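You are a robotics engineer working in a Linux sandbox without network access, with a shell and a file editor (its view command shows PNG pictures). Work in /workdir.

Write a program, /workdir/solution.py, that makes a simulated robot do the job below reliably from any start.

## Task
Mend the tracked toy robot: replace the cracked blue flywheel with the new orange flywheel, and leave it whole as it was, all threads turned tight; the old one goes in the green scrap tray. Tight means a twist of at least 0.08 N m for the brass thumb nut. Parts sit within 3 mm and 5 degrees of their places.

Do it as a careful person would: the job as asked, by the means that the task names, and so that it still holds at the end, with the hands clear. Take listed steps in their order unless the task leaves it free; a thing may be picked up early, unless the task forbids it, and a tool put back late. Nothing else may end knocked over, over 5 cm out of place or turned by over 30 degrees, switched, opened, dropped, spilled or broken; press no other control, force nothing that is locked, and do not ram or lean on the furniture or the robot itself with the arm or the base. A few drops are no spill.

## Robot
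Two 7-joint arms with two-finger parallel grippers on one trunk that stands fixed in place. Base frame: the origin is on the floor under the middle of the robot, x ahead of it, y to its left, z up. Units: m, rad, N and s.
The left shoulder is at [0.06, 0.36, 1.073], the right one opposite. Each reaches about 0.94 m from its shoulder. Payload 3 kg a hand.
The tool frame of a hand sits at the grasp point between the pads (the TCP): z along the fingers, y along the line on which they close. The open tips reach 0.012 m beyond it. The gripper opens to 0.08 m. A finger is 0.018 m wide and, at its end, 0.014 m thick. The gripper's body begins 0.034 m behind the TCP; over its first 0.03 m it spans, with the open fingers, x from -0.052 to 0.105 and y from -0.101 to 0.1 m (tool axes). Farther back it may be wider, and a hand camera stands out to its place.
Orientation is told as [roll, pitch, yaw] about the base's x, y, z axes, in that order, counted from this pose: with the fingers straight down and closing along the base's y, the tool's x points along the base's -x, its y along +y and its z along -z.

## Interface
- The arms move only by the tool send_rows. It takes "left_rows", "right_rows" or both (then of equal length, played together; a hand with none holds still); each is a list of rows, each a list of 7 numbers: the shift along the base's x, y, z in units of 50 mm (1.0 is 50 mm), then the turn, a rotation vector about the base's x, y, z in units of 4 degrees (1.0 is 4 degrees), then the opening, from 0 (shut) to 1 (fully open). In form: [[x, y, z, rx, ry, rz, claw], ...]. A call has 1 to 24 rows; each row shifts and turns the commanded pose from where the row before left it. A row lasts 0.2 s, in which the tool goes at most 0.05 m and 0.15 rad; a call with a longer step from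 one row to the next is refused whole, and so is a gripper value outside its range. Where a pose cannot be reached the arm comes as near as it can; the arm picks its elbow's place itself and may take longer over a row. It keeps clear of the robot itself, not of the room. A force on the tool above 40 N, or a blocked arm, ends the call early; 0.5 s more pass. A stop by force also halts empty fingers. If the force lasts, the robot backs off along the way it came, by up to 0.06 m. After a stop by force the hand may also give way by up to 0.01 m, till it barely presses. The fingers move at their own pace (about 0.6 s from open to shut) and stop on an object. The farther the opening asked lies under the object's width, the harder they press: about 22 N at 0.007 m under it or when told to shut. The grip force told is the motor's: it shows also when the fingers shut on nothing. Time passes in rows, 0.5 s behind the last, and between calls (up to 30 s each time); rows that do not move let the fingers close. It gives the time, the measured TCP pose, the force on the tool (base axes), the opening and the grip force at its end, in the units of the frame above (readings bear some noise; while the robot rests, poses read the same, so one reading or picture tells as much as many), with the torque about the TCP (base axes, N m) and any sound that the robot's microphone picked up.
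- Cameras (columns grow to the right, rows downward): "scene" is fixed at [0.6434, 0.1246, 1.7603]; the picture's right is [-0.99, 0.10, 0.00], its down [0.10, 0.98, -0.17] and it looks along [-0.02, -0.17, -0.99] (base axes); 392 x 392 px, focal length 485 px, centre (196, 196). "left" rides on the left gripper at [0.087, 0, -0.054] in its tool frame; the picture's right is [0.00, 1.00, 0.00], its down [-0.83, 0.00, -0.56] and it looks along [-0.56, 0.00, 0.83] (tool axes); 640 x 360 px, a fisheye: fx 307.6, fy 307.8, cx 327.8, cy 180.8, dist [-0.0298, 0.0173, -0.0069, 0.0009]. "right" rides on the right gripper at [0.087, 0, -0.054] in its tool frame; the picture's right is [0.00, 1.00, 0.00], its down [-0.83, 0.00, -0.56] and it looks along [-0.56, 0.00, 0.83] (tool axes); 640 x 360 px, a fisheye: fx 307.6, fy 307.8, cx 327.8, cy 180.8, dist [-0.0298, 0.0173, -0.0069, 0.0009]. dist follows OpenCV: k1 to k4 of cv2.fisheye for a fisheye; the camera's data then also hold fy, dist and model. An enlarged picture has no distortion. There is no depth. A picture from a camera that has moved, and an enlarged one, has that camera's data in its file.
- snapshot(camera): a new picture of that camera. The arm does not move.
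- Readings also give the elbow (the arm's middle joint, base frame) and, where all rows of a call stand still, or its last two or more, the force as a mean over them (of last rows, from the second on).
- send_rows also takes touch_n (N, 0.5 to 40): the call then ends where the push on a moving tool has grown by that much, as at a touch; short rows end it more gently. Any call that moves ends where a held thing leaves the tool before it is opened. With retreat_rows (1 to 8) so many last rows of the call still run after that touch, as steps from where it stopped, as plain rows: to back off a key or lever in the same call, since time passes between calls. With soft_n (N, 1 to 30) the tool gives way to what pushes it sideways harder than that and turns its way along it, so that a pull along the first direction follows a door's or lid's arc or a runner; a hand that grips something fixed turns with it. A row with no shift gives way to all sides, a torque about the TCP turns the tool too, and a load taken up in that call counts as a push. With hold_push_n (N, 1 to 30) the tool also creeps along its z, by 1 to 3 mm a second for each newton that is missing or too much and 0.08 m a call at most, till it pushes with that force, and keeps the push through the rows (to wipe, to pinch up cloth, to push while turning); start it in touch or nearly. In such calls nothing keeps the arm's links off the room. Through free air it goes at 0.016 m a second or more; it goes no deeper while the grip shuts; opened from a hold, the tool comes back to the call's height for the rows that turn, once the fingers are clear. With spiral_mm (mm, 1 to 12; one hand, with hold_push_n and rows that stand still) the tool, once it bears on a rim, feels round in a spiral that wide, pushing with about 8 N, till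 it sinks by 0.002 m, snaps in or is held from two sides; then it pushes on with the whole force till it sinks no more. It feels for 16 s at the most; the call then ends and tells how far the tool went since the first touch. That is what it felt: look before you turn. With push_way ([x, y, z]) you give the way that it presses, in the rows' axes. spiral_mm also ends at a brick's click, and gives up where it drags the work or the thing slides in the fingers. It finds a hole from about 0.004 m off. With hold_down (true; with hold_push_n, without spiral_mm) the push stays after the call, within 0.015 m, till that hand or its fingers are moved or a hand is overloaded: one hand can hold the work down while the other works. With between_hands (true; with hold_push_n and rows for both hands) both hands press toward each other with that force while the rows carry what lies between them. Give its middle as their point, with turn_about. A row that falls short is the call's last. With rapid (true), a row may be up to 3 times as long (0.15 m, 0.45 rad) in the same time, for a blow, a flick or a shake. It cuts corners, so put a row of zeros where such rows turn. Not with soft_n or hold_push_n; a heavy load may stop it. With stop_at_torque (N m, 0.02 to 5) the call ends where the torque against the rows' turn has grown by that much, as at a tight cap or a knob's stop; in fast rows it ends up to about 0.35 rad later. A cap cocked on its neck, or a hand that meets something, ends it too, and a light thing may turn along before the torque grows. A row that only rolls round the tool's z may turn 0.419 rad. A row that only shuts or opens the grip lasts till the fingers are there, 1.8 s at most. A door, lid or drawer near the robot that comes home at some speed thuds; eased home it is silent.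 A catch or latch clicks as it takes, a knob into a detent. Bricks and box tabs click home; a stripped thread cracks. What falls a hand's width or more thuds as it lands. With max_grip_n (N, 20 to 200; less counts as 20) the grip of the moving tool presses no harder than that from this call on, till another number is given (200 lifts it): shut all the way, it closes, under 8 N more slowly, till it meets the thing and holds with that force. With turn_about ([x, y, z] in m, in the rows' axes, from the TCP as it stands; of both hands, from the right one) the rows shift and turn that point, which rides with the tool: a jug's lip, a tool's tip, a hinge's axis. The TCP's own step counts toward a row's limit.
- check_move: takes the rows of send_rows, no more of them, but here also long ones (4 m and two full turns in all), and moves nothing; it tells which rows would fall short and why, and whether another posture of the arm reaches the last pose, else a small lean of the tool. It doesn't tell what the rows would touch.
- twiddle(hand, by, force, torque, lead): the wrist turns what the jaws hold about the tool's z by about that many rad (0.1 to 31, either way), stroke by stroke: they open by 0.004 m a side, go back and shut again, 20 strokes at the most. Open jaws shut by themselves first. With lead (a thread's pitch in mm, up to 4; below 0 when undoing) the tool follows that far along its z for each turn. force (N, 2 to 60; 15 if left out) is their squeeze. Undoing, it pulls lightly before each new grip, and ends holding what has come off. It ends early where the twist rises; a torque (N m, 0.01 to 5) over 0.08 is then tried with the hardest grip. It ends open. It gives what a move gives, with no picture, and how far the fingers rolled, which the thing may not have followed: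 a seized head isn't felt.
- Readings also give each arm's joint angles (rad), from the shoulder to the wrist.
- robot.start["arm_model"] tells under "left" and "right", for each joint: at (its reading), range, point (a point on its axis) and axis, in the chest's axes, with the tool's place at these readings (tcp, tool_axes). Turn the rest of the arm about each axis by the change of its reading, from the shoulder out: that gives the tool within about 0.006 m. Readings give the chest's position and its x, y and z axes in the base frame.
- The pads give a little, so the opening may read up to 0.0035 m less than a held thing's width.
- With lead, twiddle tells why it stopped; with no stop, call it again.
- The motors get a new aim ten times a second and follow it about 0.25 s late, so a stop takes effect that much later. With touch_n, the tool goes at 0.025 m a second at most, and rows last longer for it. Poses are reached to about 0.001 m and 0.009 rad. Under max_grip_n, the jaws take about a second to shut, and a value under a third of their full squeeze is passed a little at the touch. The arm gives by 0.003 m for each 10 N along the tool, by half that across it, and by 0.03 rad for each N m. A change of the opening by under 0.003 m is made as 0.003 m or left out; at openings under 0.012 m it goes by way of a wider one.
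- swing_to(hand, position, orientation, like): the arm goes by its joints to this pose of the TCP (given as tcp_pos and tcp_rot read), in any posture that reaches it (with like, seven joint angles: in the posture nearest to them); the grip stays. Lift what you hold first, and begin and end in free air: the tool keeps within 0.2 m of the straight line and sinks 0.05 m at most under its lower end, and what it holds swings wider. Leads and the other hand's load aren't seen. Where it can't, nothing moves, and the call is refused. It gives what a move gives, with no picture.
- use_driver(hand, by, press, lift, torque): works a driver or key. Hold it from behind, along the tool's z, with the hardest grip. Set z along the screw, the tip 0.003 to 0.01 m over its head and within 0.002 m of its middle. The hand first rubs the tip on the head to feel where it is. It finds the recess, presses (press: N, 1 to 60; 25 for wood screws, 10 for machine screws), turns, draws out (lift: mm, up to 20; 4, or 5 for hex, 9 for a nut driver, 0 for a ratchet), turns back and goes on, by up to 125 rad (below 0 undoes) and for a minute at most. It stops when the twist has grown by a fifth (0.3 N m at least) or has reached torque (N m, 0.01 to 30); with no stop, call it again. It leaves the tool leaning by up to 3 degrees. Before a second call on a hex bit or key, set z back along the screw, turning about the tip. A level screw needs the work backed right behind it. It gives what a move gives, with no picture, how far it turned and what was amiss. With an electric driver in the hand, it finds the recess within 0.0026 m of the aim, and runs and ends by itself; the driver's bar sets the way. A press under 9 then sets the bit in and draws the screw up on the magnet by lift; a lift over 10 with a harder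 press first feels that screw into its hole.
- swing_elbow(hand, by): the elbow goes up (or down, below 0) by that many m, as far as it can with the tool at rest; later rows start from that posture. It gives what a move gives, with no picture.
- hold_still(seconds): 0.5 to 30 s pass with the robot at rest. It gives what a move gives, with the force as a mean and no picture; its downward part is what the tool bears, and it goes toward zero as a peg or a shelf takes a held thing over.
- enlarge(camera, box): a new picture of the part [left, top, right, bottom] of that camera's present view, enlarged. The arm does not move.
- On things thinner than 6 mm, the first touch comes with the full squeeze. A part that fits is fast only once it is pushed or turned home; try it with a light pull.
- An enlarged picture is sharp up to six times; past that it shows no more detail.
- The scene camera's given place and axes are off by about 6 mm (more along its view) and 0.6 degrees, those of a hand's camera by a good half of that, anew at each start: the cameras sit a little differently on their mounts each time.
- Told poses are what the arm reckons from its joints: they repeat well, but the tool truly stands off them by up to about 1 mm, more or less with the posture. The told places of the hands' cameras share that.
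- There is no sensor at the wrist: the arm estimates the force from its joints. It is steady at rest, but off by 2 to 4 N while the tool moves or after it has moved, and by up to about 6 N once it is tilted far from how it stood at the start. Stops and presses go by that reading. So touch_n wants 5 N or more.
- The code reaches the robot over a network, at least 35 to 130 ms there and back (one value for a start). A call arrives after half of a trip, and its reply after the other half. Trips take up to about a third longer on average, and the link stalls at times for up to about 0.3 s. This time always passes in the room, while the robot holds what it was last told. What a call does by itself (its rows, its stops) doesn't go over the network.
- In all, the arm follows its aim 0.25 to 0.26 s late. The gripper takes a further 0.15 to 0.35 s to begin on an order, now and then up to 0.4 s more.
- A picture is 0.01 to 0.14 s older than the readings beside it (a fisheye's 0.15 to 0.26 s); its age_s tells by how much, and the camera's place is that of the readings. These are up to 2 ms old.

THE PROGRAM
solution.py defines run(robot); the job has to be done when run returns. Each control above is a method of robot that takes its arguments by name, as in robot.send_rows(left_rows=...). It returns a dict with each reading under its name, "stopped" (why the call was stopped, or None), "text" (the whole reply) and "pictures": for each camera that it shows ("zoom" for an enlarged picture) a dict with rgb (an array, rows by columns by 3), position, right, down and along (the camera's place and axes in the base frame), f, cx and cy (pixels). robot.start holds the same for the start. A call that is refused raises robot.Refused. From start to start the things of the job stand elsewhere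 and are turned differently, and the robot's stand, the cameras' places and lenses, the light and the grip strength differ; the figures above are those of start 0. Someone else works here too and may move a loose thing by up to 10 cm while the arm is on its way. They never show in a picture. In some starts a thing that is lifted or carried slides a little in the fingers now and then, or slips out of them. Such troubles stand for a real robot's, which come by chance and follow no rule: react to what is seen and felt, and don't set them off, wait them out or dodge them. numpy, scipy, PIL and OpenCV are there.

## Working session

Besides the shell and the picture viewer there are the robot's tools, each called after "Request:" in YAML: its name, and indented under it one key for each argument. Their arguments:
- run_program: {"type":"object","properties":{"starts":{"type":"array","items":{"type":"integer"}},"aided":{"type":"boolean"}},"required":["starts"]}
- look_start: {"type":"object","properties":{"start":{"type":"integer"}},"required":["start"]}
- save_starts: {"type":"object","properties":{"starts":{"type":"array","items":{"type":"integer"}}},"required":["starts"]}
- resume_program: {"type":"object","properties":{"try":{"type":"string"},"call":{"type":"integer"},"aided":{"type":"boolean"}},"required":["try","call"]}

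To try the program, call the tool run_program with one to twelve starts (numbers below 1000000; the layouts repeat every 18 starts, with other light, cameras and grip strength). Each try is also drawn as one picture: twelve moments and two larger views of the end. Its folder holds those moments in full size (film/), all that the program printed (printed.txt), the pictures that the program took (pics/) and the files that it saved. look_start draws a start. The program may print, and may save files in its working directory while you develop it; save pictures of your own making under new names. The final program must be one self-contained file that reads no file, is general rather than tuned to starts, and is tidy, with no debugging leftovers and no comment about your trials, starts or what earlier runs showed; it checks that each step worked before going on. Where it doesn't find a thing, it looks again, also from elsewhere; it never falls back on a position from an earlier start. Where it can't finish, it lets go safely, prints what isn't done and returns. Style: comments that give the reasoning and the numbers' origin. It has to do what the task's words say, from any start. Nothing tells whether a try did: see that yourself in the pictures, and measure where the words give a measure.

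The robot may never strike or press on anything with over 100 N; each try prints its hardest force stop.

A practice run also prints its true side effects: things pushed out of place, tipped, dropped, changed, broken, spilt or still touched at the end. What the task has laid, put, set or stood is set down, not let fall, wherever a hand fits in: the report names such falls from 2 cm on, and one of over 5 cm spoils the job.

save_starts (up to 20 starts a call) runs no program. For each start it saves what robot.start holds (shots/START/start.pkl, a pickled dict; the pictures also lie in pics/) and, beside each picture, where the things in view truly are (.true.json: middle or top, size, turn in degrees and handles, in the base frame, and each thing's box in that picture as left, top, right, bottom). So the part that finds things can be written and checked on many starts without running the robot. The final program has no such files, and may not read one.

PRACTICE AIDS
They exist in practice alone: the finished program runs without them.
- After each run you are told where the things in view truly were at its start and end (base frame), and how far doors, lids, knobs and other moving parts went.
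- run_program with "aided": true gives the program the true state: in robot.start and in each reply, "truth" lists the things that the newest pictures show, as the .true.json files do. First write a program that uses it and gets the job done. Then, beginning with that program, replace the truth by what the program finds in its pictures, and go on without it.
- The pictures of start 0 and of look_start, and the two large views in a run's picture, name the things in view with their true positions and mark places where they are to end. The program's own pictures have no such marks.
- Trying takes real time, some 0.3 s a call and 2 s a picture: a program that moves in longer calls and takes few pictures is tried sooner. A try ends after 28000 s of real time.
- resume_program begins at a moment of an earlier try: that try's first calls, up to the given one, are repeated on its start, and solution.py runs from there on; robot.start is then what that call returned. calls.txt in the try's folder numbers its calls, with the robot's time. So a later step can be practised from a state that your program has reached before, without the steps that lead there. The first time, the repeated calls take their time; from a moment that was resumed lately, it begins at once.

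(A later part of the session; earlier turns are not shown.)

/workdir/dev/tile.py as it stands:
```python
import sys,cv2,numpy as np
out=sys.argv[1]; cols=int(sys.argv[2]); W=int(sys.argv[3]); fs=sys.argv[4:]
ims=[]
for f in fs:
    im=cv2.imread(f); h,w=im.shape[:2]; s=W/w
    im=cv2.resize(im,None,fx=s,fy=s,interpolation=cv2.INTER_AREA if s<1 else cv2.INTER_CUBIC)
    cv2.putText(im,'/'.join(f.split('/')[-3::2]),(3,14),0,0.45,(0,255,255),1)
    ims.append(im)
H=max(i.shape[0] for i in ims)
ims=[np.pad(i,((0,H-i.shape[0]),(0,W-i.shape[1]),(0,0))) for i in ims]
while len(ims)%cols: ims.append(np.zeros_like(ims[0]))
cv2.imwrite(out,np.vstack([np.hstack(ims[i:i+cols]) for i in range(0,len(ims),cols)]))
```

```bash
cd /workdir; cat src/a_head.py src/c_hand.py
```

```text
"""Mend the tracked toy robot: swap its cracked flywheel for the new one.

The thumb nut is unscrewed and set aside, the old wheel goes into the scrap tray, the new wheel
goes on the stud, and the nut is screwed back on and tightened.

Everything is located by laying an edge model of it over enlarged pictures: glare can wash the
colour out of a part, but not its outline. Every step starts from a fresh look and ends with a
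check, so a part that was moved or has slipped is looked for again and the step is repeated.
"""
from collections import Counter, namedtuple
from contextlib import suppress
from functools import lru_cache, partial
from itertools import product

import cv2
import numpy as np
from scipy.ndimage import label, maximum_filter1d
from scipy.optimize import least_squares
from scipy.spatial.transform import Rotation

MM = 0.001
TURN = 2 * np.pi
UP = np.array([0.0, 0.0, 1.0])

# Sizes of the things, measured in calibrated pictures of them. A part's frame lies in the middle
# of its top face (a wheel's x along its lugs), the toy's at the tip of its stud (x toward the
# nose), the tray's in the middle of its foot.
NAME = {"nut": "thumb nut", "old": "blue flywheel", "new": "orange flywheel",
        "toy": "toy robot", "tray": "scrap tray"}
RADIUS = {"nut": 12 * MM, "old": 24 * MM, "new": 24 * MM}
HEIGHT = {"nut": 14 * MM, "old": 10 * MM, "new": 10 * MM}
SPAN = {"nut": 12 * MM, "old": 29.5 * MM, "new": 29.5 * MM, "toy": 67 * MM, "tray": 68 * MM}
RIM = {"nut": 8.4 * MM, "old": 10 * MM, "new": 10 * MM}     # the height of what the pads can hold
STUD_TIP = 67 * MM      # above the table
TRACK_TOP = 24 * MM     # above the table
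WHEEL_TOP = -11 * MM    # top of a seated wheel, from the stud's tip
NUT_TOP = 3 * MM        # top of the tight nut, from the stud's tip
THREAD = 6 * MM         # the nut rises this far before it is free
LEAD = 1 * MM           # per turn
TRAY_FLOOR = 4 * MM
TRAY_RIM = 26 * MM


class Retry(Exception):
    """A step did not work out, but can be begun again."""


class Lost(Retry):
    """A step did not work out, and the things have to be looked for again first."""


def wrap(angle, period=TURN):
    return (angle + period / 2) % period - period / 2


def heading(angle):
    return np.stack([np.cos(angle), np.sin(angle), np.zeros_like(angle)], -1)


def rotation(vector):
    return Rotation.from_rotvec(vector).as_matrix()


def unit(vectors):
    return vectors / np.maximum(np.linalg.norm(vectors, axis=-1, keepdims=True), 1e-12)


def apart(a, b):
    """Horizontal distance."""
    return np.linalg.norm(np.asarray(a)[..., :2] - np.asarray(b)[..., :2], axis=-1)


class Pose:
    """A place and its axes (columns); `share` is how much of the model a picture bore out."""

    def __init__(self, at, axes=np.eye(3), share=0.0):
        self.at, self.axes, self.share = np.array(at, float), axes, share

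    @property
    def yaw(self):
        return np.arctan2(self.axes[1, 0], self.axes[0, 0])

    @property
    def tilt(self):
        return np.arccos(np.clip(self.axes[2, 2], -1, 1))

    @property
    def tumbled(self):
        return self.tilt > 0.15     # a level part is measured within 0.04 rad of level

    @property
    def inverted(self):
        return self.tilt > 2.4      # let go at this tilt, the nut settles on its head

    @property
    def upper_side(self):
        """The end of its axis that will point up once the part is let go."""
        return self.axes[:, 2] * (-1 if self.inverted else 1)

    def points(self, local):
        return self.at + np.asarray(local) @ self.axes.T

    def shifted(self, by):
        return Pose(self.at + by, self.axes)

    def carry(self, local):
        return Pose(self.points(local.at), self.axes @ local.axes)

    def relative(self, other):
        return Pose((other.at - self.at) @ self.axes, self.axes.T @ other.axes)


def upright(at, yaw=0.0):
    return Pose(at, rotation(yaw * UP))




# ---------------------------------------------------------------------------------------------
# Cameras and hands

FINGERS_DOWN = np.diag([-1.0, 1.0, -1.0])   # the tool's axes at zero roll, pitch and yaw
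TIP = 12 * MM           # the fingertips, beyond the TCP
PAD = 9 * MM            # half a finger's width
LEANS = (-0.4, -0.25, 0, 0.2, 0.35, 0.5, 0.65)  # pitches at which the gripper's body stays 20 mm over the table
TOUCH = 8               # N; twice the error of the force reading while the arm moves


def tool_axes(angles):
    return Rotation.from_euler("xyz", angles).as_matrix() @ FINGERS_DOWN


def box(xs, ys, zs):
    return np.array([(x, y, z) for x in xs for y in ys for z in zs], float)


def finger(side, gap):
    """Points round one finger in the tool frame: the pad, and the shank that widens toward the palm."""
    section = ((0, TIP), (7 * MM, TIP), (14 * MM, TIP), (14 * MM, -5 * MM), (0, -10 * MM), (24 * MM, -22 * MM))
    return np.array([(x, side * (gap / 2 + y), z) for x in (-PAD, 0, PAD) for y, z in section])


def underside(xs, ys, z):
    """Points under 10 mm apart on a rectangle that is given in mm."""
    return MM * box(*(np.linspace(low, high, (high - low) // 10 + 2) for low, high in (xs, ys)), [z])


# The gripper's body, measured in pictures of it: the rail that the fingers run on, the block behind
# it, the camera in front, the camera's arm, and the wrist.
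PALM = np.vstack([underside((-20, 20), (-101, 101), -34), underside((-52, -28), (-18, 18), -45),
                  underside((80, 105), (-14, 14), -49), underside((28, 72), (-9, 9), -60),
                  underside((-44, 44), (-44, 44), -90)])


class Camera:
    """Takes pictures, and keeps the correction of the place that the camera is told to have."""

    def __init__(self, robot, name):
        self.robot, self.name = robot, name
        self.first = robot.start["pictures"][name]
        self.fix = np.zeros(6)

    def told(self):
        return self.first

    def view(self, picture):
        return View(picture, self.fix)

    def shift(self, by):
        """Take the camera to stand this much (in base axes) from where it was thought to."""
        self.fix = self.fix + np.r_[View(self.told(), self.fix).axes @ by, 0, 0, 0]

    def wide(self):
        return self.view(self.robot.snapshot(camera=self.name)["pictures"][self.name])

    def close(self, point, half):
        """An enlarged picture of what lies within `half` of the point, or None if that is out of view."""
        now = View(self.told(), self.fix)
        middle = now.project(point)
        if not now.shows(middle):
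            return None
        # More than a sixfold enlargement shows no more detail.
        half = np.clip(half * now.pixels_per_metre(point), now.size[0] / 12, now.size[1] / 2 - 1)
        middle = np.clip(middle, half, now.size - half)
        corners = [int(value) for value in (*(middle - half), *(middle + half))]
        return self.view(self.robot.enlarge(camera=self.name, box=corners)["pictures"]["zoom"])


class Hand(Camera):
    """An arm with its camera. `aim` is the commanded x, y, z, roll, pitch, yaw and opening."""

    def __init__(self, robot, name):
        super().__init__(robot, name)
        self.reply = robot.start
        self.side = 1 if name == "left" else -1
        chest = Pose(robot.start["chest position"], np.array(robot.start["chest axes"]).T)
        self.shoulder = chest.points([0.06, 0.36 * self.side, 0])
        self.home = chest.points([0.40, 0.42 * self.side, 0.03])    # clear of the table and the other arm
        camera_axes = np.array([self.first["right"], self.first["down"], self.first["along"]]).T
        self.mount = self.pose.relative(Pose(self.first["position"], camera_axes))
        self.aim = np.array([*self.read("tcp_pos"), *self.read("tcp_rot"), self.read("finger_gap")])
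        self.calibrated = self.parked = False
        self.load = None    # the kind of part in the fingers
        self.held = None    # its pose in the tool frame
        self.width = None   # its width between the pads
        self.doubts = 0     # searches made since it was taken

    def read(self, what):
        return np.array(self.reply[f"{self.name}_{what}"], float)

    @property
    def pose(self):
        return Pose(self.read("tcp_pos"), tool_axes(self.read("tcp_rot")))

    def told(self):
        camera = self.pose.carry(self.mount)
        return {**self.first, "position": camera.at, **dict(zip(("right", "down", "along"), camera.axes.T))}

    def view(self, picture):
        view = super().view(picture)
        for side in (1, -1):
            view.block(self.pose.points(finger(side, self.read("finger_gap"))))
        return view

    def outline(self, gap):
        return np.vstack([finger(1, gap), finger(-1, gap), PALM])

    def yaw_range(self, point):
        """What the last joint's range leaves of the yaw, with 0.2 rad in hand at both ends."""
        bearing = np.arctan2(*(point - self.shoulder)[1::-1])
        return np.sort(bearing + self.side * np.array([-3.45, 1.75]))

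    def spare_reach(self, at, axes):
        """From the arm model: the wrist lies 0.207 m behind the TCP and 0.088 m aside, toward the
        shoulder, and can be 0.719 m from the shoulder at the most."""
        along = axes[..., 2]
        wrist = at - 0.207 * along - self.shoulder
        ahead = (wrist * along).sum(-1)
        return 0.719 - np.hypot(ahead, np.linalg.norm(wrist - ahead[..., None] * along, axis=-1) - 0.088)

    def within_reach(self, at, angles):
        """The place, drawn toward the shoulder if the arm is too short for it."""
        while self.spare_reach(at, tool_axes(angles)) < 5 * MM and apart(at, self.shoulder) > 0.3:
            at = at + 2 * MM * unit((self.shoulder - at) * [1, 1, 0])
        return at

    def follow(self, waypoints, step=40 * MM, **stops):
        """Go through these aims in rows of at most `step`. False if the move ended early."""
        aims, self.parked = [self.aim], False
        for goal in np.array(waypoints, float):
            change = goal - aims[-1]
            # A row may turn 0.15 rad, or 0.419 rad if it only rolls round the tool's z.
            only_rolls = not change[:5].any() and not goal[3:5].any()
            count = max(np.linalg.norm(change[:3]) / step, abs(change[3:6]).sum() / (0.4 if only_rolls else 0.14))
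            leg = np.linspace(aims[-1], goal, max(1, int(np.ceil(count))) + 1)[1:]
            leg[:, 6] = goal[6]
            aims += list(leg)
        for first in range(0, len(aims) - 1, 24):
            part = np.array(aims[first:first + 25])
            turns = Rotation.from_euler("xyz", part[:, 3:6])
            rows = np.hstack([np.diff(part[:, :3], axis=0) / 0.05,
                              (turns[1:] * turns[:-1].inv()).as_rotvec(degrees=True) / 4,
                              np.clip(part[1:, 6:] / 0.08, 0, 1)])
            self.reply = self.robot.send_rows(**{f"{self.name}_rows": rows.tolist()}, **stops)
            self.aim = part[-1].copy()
            if self.reply["stopped"] or np.linalg.norm(self.pose.at - self.aim[:3]) > 15 * MM:
                angles = self.read("tcp_rot")
                nearest = part[np.linalg.norm(part[:, :3] - self.pose.at, axis=1).argmin(), 5]
                angles[2] = nearest + wrap(angles[2] - nearest)
                self.aim = np.array([*self.pose.at, *angles, self.aim[6]])
                return False
        return True

    def changed(self, at=None, angles=None, gap=None):
        aim = self.aim.copy()
        for index, value in ((slice(0, 3), at), (slice(3, 6), angles), (6, gap)):
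            if value is not None:
                aim[index] = value
        return aim

    def move(self, at=None, angles=None, gap=None, **options):
        return self.follow([self.changed(at, angles, gap)], **options)

    def rise(self, by, **options):
        return self.move(self.aim[:3] + by * UP, **options)

    def settle(self, at, angles):
        """Go there and take out the error of up to 1 mm with which a pose is reached."""
        self.follow([self.changed(at, angles)] * 2, step=10 * MM)
        for _ in range(4):
            error = at - self.pose.at
            if np.linalg.norm(error[:2]) < 0.3 * MM or np.linalg.norm(error) > 5 * MM:
                break
            self.follow([self.changed(self.aim[:3] + error)] * 2)

    def unwind(self):
        """The elbow wanders aside during the work, and reaching out like that can wind the shoulder
        to the end of its range. So, in free air, bring the elbow back on top."""
        joints = self.read("joint angles")
        if abs(joints[2]) > 0.3:    # the upper arm's roll; only the elbow and the wrist are to stay bent
            with suppress(self.robot.Refused):
                self.reply = self.robot.swing_to(
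                    hand=self.name, position=self.aim[:3].tolist(), orientation=self.aim[3:6].tolist(),
                    like=(joints * [0, 0, 0, 1, 0, 1, 0]).tolist())

    def hold(self, kind, held, width):
        self.load, self.held, self.width, self.doubts = kind, held, width, 0

    def grips(self, width):
        """The pads give, so the opening may read 3.5 mm under the width."""
        return -5 * MM < self.read("finger_gap") - width < 2.5 * MM


def grip_on(depth, pitch=0.0):
    """The pose, in the tool frame, of a level part whose top is `depth` above the pads' lowest corner.
    The more the hand leans, the nearer to that corner the part is taken, so that enough pad is on it."""
    axes = tool_axes([0, pitch, 0]).T
    aside = -0.01 * pitch
    below_top = depth - (PAD - abs(aside)) * abs(np.sin(pitch))
    return Pose([aside, 0, TIP] + below_top * axes[:, 2], axes)


def levelling(held, top, yaw):
    """The hand's places and angles at which a part held like this is level, or as nearly level as
    the hand can lean, with its top at `top`."""
    x, y, z = Pose(held.at, FINGERS_DOWN @ held.axes).upper_side
    pitch = np.clip(-np.arctan2(x, z), LEANS[0] - 0.05, LEANS[-1] + 0.05)
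    angles = np.stack(np.broadcast_arrays(np.arctan2(y, max(z, 0.5)), pitch, yaw), -1)
    return top - tool_axes(angles) @ held.at, angles
```

```bash
cd /workdir; cat src/d_map.py; cat dev/tr.sh; awk '$1>=400 && $1<=431' runs/067_start375/trace.txt | cut -c1-230 | head -120
```

```text
# ---------------------------------------------------------------------------------------------
# What is in the way

def solids(kind, pose):
    """The corners of convex bodies that enclose a thing."""
    def drum(radius, low, high):
        return np.vstack([ring(radius, z, 16)[:, :3] for z in (low, high)])

    if kind == "toy":
        # The tracks, the deck, the rear bricks, the sloping nose in two steps, the hub and the stud.
        bodies = [box((-54, 38), (-35, -24), (-67, -43)), box((-54, 38), (24, 35), (-67, -43)),
                  box((-48, 38), (-24, 24), (-67, -38)), box((-48, -32), (-24, 24), (-38, -28)),
                  box((38, 50), (-24, 24), (-67, -43)), box((50, 63), (-24, 24), (-67, -53)),
                  drum(12, -38, -29), drum(8, -29, -21), drum(3, -21, 0)]
    elif kind == "tray":
        bodies = [box((-50, 50), (46, 50), (0, 26)) @ rotation(k * TURN / 4 * UP) for k in range(4)]
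    elif kind == "nut":
        bodies = [drum(12, -8.4, 0), drum(6.5, -14, -8.4)]
    else:
        bodies = [drum(24, -10, 0), box((-29, 29), (-5, 5), (-10, 0))]
    return [pose.points(MM * body) for body in bodies]


def lowest(kind, pose):
    return np.vstack(solids(kind, pose))[:, 2].min()


def grip_point(kind, pose):
    """Where the top of a level part would be that is gripped at the same place as this one: the pads
    reach 5 mm below the middle of a tumbled part's rim, but stay 2.5 mm above what it lies on."""
    if not pose.tumbled:
        return pose.at
    middle = pose.points(-RIM[kind] / 2 * UP)
    tips = max(middle[2] - 5 * MM, lowest(kind, pose) + 2.5 * MM)
    return np.array([*middle[:2], tips + HEIGHT[kind] - 2.5 * MM])


def disc(radius):
    return cv2.getStructuringElement(cv2.MORPH_ELLIPSE, (2 * radius + 1, 2 * radius + 1))


class Clutter:
    """The space over the table that no picture has shown to be empty: other people's things, and
    what lies hidden behind them. A line of sight that ends on bare table is empty all the way."""

    CELL, LAYER = 4 * MM, 8 * MM

    def __init__(self, middle):
        self.solid = np.ones((24, 200, 200), bool)      # layer, y, x: 0.2 m high and 0.8 m wide
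        self.corner = middle[:2] - 100 * self.CELL

    def carve(self, view, where, table):
        # The table's colour is taken from all round the toy. Shadow and glare change its
        # brightness and wash it out a little; the floor beyond its edge is much the same colour.
        tints = cv2.GaussianBlur(view.tints(), (0, 0), 1)
        pixels = view.project(np.vstack([ring(radius, 0, 60)[:, :3] for radius in (0.08, 0.1, 0.12)])
                              + [*where["toy"].at[:2], table])
        pixels = pixels[view.shows(pixels)]
        if len(pixels) < 30:
            return
        redness, warmth, light = np.moveaxis(tints - np.median(view.sample(tints, pixels), axis=0), 2, 0)
        bare = (abs(redness) < 0.17) & (warmth > -0.17) & (warmth < 0.22) & (light > -1) & (light < 0.5)
        # The things of the job are accounted for by their own shapes, wherever they are by then.
        known = View(view.picture, view.fix)
        for kind, pose in where.items():
            corners = np.vstack(solids(kind, pose))
            known.block(corners + 7 * MM * unit(corners - corners.mean(0)))
        # Bare table counts only a little way in from its border, so that thin things are kept.
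        bare = (bare | (known.blocked > 0)) & (view.rgb.max(2) > 0)
        bare = cv2.erode(bare.astype(np.uint8), disc(2 if view.dist is None else 3))
        bare[cv2.dilate(view.blocked, disc(12)) > 0] = 0
        layer, row, column = self.solid.nonzero()
        pixels = view.project(np.stack([self.corner[0] + (column + 0.5) * self.CELL,
                                        self.corner[1] + (row + 0.5) * self.CELL,
                                        table + (layer + 1) * self.LAYER], -1))
        self.solid[layer, row, column] = ~(view.shows(pixels) & (view.sample(bare, pixels) > 0))

    def height_map(self):
        """Nothing floats: a cell counts only if it overhangs the layer below by 45 degrees at the
        most, and any lower layer by 40 mm."""
        below = self.solid[0].astype(np.uint8)
        heights, carried = 1.5 * self.LAYER * below.astype(np.float32), np.ones_like(below)
        for layer in range(1, len(self.solid)):
            carried &= cv2.dilate(below, disc(10))
            below = self.solid[layer] & carried & cv2.dilate(below, disc(2))
            heights[below > 0] = (layer + 1.5) * self.LAYER
        return heights


class Terrain:
    """The height of everything on the table, cell by cell."""

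    CELL = 2 * MM
    MARGINS = np.array([3, 6, 10, 16, 24]) * MM

    def __init__(self, clutter, where, table):
        self.corner, self.table, self.grown = clutter.corner, table, {}
        self.heights = np.kron(clutter.height_map(), np.ones((round(clutter.CELL / self.CELL),) * 2, np.float32))
        for kind, pose in where.items():
            for corners in solids(kind, pose):
                body = np.zeros_like(self.heights)
                outline = cv2.convexHull(((corners[:, :2] - self.corner) / self.CELL).astype(np.int32))
                cv2.fillConvexPoly(body, outline, float(corners[:, 2].max() - table))
                self.heights = np.maximum(self.heights, body)

    def top(self, points, margin):
        """The height that clears everything within `margin` of each point. Heights are known better
        than outlines, so 0.6 of the margin is kept above things, and none above the bare table."""
        if margin not in self.grown:
            grown = cv2.dilate(self.heights, disc(int(np.ceil(margin / self.CELL))))
            self.grown[margin] = self.table + grown + 0.6 * margin * (grown > 0)
        index = np.clip((points[..., :2] - self.corner) / self.CELL, 0, len(self.heights) - 1).astype(int)
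        return self.grown[margin][index[..., 1], index[..., 0]]

    def shortfall(self, outline, at, axes, margin):
        """For each pose, how far the outline has to rise to be clear."""
        points = at[..., None, :] + outline @ np.swapaxes(axes, -1, -2)
        return (self.top(points, margin) - points[..., 2]).max(-1)

    def room(self, outline, at, axes):
        """For each pose, how many of the margins it keeps; 0 if it may collide."""
        return sum(self.shortfall(outline, at, axes, margin) <= 0 for margin in self.MARGINS)


@lru_cache(maxsize=4)
def terrain_of(clutter, cells_left, things, table):
    return Terrain(clutter, dict(things), table)


STEPS = np.radians(np.arange(-450, 451, 5))     # the yaws that are tried, from wherever they are counted


def rate(hand, held, top, yaws, gap, terrain):
    """How good each yaw of the hand is for taking or leaving a part there; -inf where it is unfit."""
    at, angles = levelling(held, top, yaws)
    axes = tool_axes(angles)
    low, high = hand.yaw_range(top)
    spare = np.minimum(hand.spare_reach(at, axes), hand.spare_reach(at + 0.06 * UP, axes))
    usable = (spare > 4 * MM) & (yaws >= low) & (yaws <= high)
    room = np.zeros(len(yaws))
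    room[usable] = terrain.room(hand.outline(gap), at[usable], axes[usable])
    score = np.log(np.maximum(room, 1)) + 10 * np.minimum(spare, 0.04) - 0.02 * abs(yaws - (low + high) / 2)
    return np.where(room > 0, score, -np.inf)
#!/bin/bash
grep -v "find \|fit_flat\|^ *[0-9.]* *->\|camera\|           fit\| wheel <\|stroke\|FIRM\|choose_place\|back_off\|find_all\|release" /workdir/runs/$1/trace.txt | sed -E 's/\[(Place\([^)]*\) ?)+\]//g' | cut -c1-${2:-190}
 401.6     fit pic101 nut <[0.7796, 0.0888, 0.8218] yaw -7.7 tilt 0.2 s 0.71> off [0.3, 0.4, -0.4]
 401.6     -> left
 401.6   choose_place left [Place([0.744, 0.024, 0.87])] -> [Place([0.744, 0.024, 0.871]) 0.4790]
 405.2   fit pic102 wheel <[0.7439, 0.0234, 0.856] yaw 105.8 tilt 0.1 s 0.92> off [-0.4, -0.3, 0.3]
 405.2   inspect_stud left -> [0.7435, 0.0235, 0.867]
 405.2   fit pic103 nut <[0.7442, 0.0241, 0.9032] yaw -7.8 tilt 0.2 s 0.95> off [-0.1, -0.2, 0.3]
 412.0   fit pic104 nut <[0.7441, 0.0232, 0.8793] yaw -7.8 tilt 0.1 s 0.95> off [0.3, 0.3, -0.9]
 413.6   choose_place left [Place([0.744, 0.023, 0.87])] -> [Place([0.744, 0.023, 0.871]) 0.4790]
 415.1   fit pic105 wheel <[0.749, 0.0263, 0.8647] yaw -176.1 tilt 3.2 s 0.35> off [5.2, 2.8, 8.7]
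 415.1   fit pic105 stud <[0.7356, 0.0247, 0.8611] yaw -0.0 tilt 0.2 s 0.19> off [-7.9, 1.2, -6.1]
 415.1 PRINT Trying to put the nut back on: the stud is not where it was.
 415.1 back_off
 415.1 find_all
 415.1   find toy pic106
 415.1     fit_flat pic107 toy <[0.754, 0.032, 0.8671] yaw -63.0 tilt 0.0 s 0.30> off [10.5, 8.5, -0.0]
 415.1     fit_flat pic109 toy <[0.7666, -0.0663, 0.8672] yaw 97.8 tilt 0.0 s 0.24> off [-8.9, 1.2, -0.0]
 415.1     fit_flat pic110 toy <[0.7624, -0.0589, 0.8672] yaw -69.4 tilt 0.0 s 0.24> off [-13.1, 8.6, -0.0]
 415.1     fit_flat pic111 toy <[0.767, 0.0225, 0.8673] yaw -73.8 tilt 0.0 s 0.48> off [2.0, -1.5, 0.1]
 415.1     fit_flat pic112 toy <[0.7781, 0.035, 0.8672] yaw 107.0 tilt 0.0 s 0.20> off [13.1, 11.0, -0.0]
 415.1     fit_flat pic113 toy <[0.7126, -0.0403, 0.8672] yaw 7.7 tilt 0.0 s 0.25> off [4.6, -11.8, -0.0]
 415.1     fit_flat pic114 toy <[0.6958, -0.029, 0.8671] yaw -161.1 tilt 0.0 s 0.34> off [-12.2, -0.5, -0.1]
 415.1     fit_flat pic115 toy <[0.7407, 0.0944, 0.8673] yaw -31.8 tilt 0.0 s 0.29> off [-4.8, 5.9, 0.1]
 415.1     fit_flat pic116 toy <[0.7378, 0.0867, 0.8671] yaw 121.7 tilt 0.0 s 0.30> off [-7.7, -1.8, -0.1]
 415.1     -> <[0.7435, 0.0235, 0.8671] yaw -72.1 tilt 0.0 s 0.00>
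 415.1   find tray pic106
 415.1     fit_flat pic tray <[0.7888, -0.1299, 0.8018] yaw 2.6 tilt 0.0 s 0.72> off [0.0, -0.1, 0.2]
 415.1     -> <[0.7888, -0.1299, 0.8018] yaw 2.6 tilt 0.0 s 0.72>
 415.1   find old pic106
 415.1     fit pic118 wheel <[0.7878, -0.1294, 0.8132] yaw -98.7 tilt 0.3 s 0.70> off [0.1, -0.4, -1.3]
 415.1     -> <[0.7878, -0.1294, 0.8132] yaw -98.7 tilt 0.3 s 0.70>
 415.1   find new pic106
 415.1     fit pic119 wheel <[0.7355, 0.0205, 0.8555] yaw 168.6 tilt 0.2 s 0.12> off [-8.4, -2.9, -0.5]
 415.1     fit pic120 wheel <[0.7878, -0.1296, 0.8128] yaw 81.3 tilt 0.3 s 0.69> off [1.8, -6.6, -22.4]
 415.1     fit pic121 wheel <[0.9574, -0.0429, 0.8802] yaw -49.5 tilt 2.0 s 0.27> off [-10.1, 8.1, 45.0]
 415.1     fit pic122 wheel <[0.5268, -0.0254, 0.8404] yaw 7.2 tilt 2.0 s 0.20> off [0.3, 0.1, 5.2]
 415.1     fit pic123 wheel <[1.0156, 0.0468, 0.8006] yaw 5.2 tilt 3.6 s 0.39> off [16.6, -4.2, -34.6]
 415.1     fit pic124 wheel <[0.7311, 0.0224, 0.854] yaw 33.8 tilt 0.6 s 0.13> off [-12.4, -1.1, -2.1]
 415.1     fit pic126 wheel <[0.7886, -0.1288, 0.8141] yaw 82.6 tilt 0.2 s 0.78> off [20.6, -17.8, -21.1]
 415.1     fit pic127 wheel <[0.834, 0.0734, 0.8351] yaw -66.1 tilt 0.2 s 0.25> off [1.5, -0.1, -0.1]
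 415.1     fit pic128 wheel <[0.7773, -0.0091, 0.8197] yaw 17.3 tilt 0.5 s 0.18> off [15.3, 1.4, -15.5]
 415.1     fit pic129 wheel <[0.7436, 0.0244, 0.8835] yaw -71.9 tilt 0.4 s 0.91> off [-22.9, -22.1, 48.3]
 415.1     -> <[0.7436, 0.0244, 0.8835] yaw -71.9 tilt 0.4 s 0.91>
 415.1   -> pic106
 415.1 STATE 296
 415.1 set_aside nut
 415.1   take nut [Place([0.688, -0.075, 0.814]) Place([0.688, -0.06, 0.814]) Place([0.688, 0.135, 0.814])]
 415.1     -> left
 415.1   lay left [Place([0.688, -0.075, 0.814]) Place([0.688, -0.06, 0.814]) Place([0.688, 0.135, 0.814])]
 415.1     choose_place left [Place([0.688, -0.075, 0.814]) Place([0.688, -0.06, 0.814]) Place([0.688, 0.135, 0.814])] -> [Place([0.763, 0.15, 0.815]) 0.5663]
 428.3     STOP left stopped in row 15 (left hand): the force on the tool passed its limit at 54 goal [ 0.7627  0.1494  0.8286 -0.0008  0.0024  0.5663  0.    ] at [0.7634 0.1177 0.8761] F [-1.8  1.   4.5] gap 0.0228
 428.3 PRINT Trying to lay the nut aside: the left hand was stopped on its way.
 428.3 back_off
 428.3 set_aside nut
 428.3   take nut [Place([0.688, -0.06, 0.814]) Place([0.688, 0.12, 0.814]) Place([0.688, 0.135, 0.814])]
 428.3     -> left
 428.3   lay left [Place([0.688, -0.06, 0.814]) Place([0.688, 0.12, 0.814]) Place([0.688, 0.135, 0.814])]
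 428.3     choose_place left [Place([0.688, -0.06, 0.814]) Place([0.688, 0.12, 0.814]) Place([0.688, 0.135, 0.814])] -> [Place([0.763, 0.15, 0.815]) 0.5430]
 429.8     STOP left stopped in row 5 (left hand): the force on the tool passed its limit at 58  goal [ 0.7627  0.1495  0.8286 -0.0008  0.0024  0.543   0.    ] at [0.7641 0.12   0.8755] F [-3.1  1.9  5.5] gap 0.0228
 429.8 PRINT Trying to find the things again: the left hand was stopped on its way.
 429.8 back_off
 429.8 find_all
 429.8   find toy pic130
 429.8     fit_flat pic131 toy <[0.7393, 0.0218, 0.8671] yaw -107.3 tilt 0.0 s 0.19> off [-4.2, -1.7, -0.0]
 429.8     fit_flat pic133 toy <[0.764, 0.1204, 0.8667] yaw -64.5 tilt 0.0 s 0.91> off [0.5, -4.1, -0.5]
 429.8     -> <[0.764, 0.1204, 0.8667] yaw -64.5 tilt 0.0 s 0.91>
 429.8   find tray pic130
 429.8     fit_flat pic tray <[0.7888, -0.1297, 0.8022] yaw 2.6 tilt 0.0 s 1.00> off [-0.0, 0.2, 0.3]
 429.8     -> <[0.7888, -0.1297, 0.8022] yaw 2.6 tilt 0.0 s 1.00>
 429.8   find old pic130
 429.8     fit pic135 wheel <[0.7878, -0.1295, 0.8126] yaw -98.8 tilt 0.5 s 0.93> off [0.2, -0.5, -1.8]
 429.8     -> <[0.7878, -0.1295, 0.8126] yaw -98.8 tilt 0.5 s 0.93>
 429.8   find new pic130
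 429.8     fit pic136 wheel <[0.7555, 0.021, 0.884] yaw -99.0 tilt 1.1 s 0.10> off [11.8, -3.4, 0.6]
 429.8     fit pic137 wheel <[0.7879, -0.1297, 0.812] yaw 81.1 tilt 0.7 s 0.93> off [1.9, -6.7, -23.2]
 429.8     fit pic138 wheel <[0.9697, -0.0498, 0.8395] yaw 52.5 tilt 0.7 s 0.24> off [6.7, -0.3, 4.3]
 429.8     fit pic139 wheel <[1.0071, 0.0504, 0.8367] yaw -10.8 tilt 2.7 s 0.39> off [6.6, -0.6, 1.5]
 429.8     fit pic140 wheel <[0.7846, 0.1235, 0.8436] yaw -38.1 tilt 4.0 s 0.61> off [-1.4, 0.5, 8.4]
 429.8     fit pic141 wheel <[0.7767, 0.1216, 0.8578] yaw 34.8 tilt 1.7 s 0.26> off [12.7, 1.3, 2.2]
 429.8     fit pic143 wheel <[0.7646, 0.12, 0.8554] yaw -65.4 tilt 0.5 s 0.82> off [-4.9, -4.5, 20.2]
 429.8     -> <[0.7646, 0.12, 0.8554] yaw -65.4 tilt 0.5 s 0.82>
 429.8   -> pic130
 429.8 STATE 312
 429.8 mount nut
 429.8   take nut [Place([0.764, 0.12, 0.87])]
 429.8     -> left
 429.8   choose_place left [Place([0.764, 0.12, 0.87])] -> [Place([0.764, 0.12, 0.87]) 0.5320]
```

```bash
cd /workdir; ls runs/067_start375 | head -8; python3 dev/tile.py /tmp/t.png 3 420 runs/067_start375/p102.png runs/067_start375/p103.png runs/067_start375/p104.png runs/067_start375/p105.png runs/067_start375/p144.png runs/067_start375/p224.png; sed -n 270,300p runs/067_start375/calls.txt | cut -c1-200
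```

```text
calls.txt
film
film.png
map.png
p001.png
p002.png
p003.png
p004.png
270 413.6 s send_rows
271 415.1 s send_rows
272 415.2 s enlarge
273 415.6 s snapshot
274 415.6 s enlarge
275 417.4 s snapshot
276 419.1 s enlarge
277 419.3 s enlarge
278 419.6 s enlarge
279 419.9 s enlarge
280 420.1 s enlarge
281 420.4 s enlarge
282 420.7 s enlarge
283 420.9 s enlarge
284 421.2 s enlarge
285 421.5 s enlarge
286 421.7 s enlarge
287 422.1 s enlarge
288 422.3 s enlarge
289 422.5 s enlarge
290 422.7 s enlarge
291 422.9 s enlarge
292 423.1 s snapshot
293 423.4 s enlarge
294 423.7 s enlarge
295 424.1 s enlarge
296 424.4 s enlarge
297 428.3 s send_rows
298 429.8 s send_rows
299 429.8 s snapshot
300 429.9 s enlarge
```

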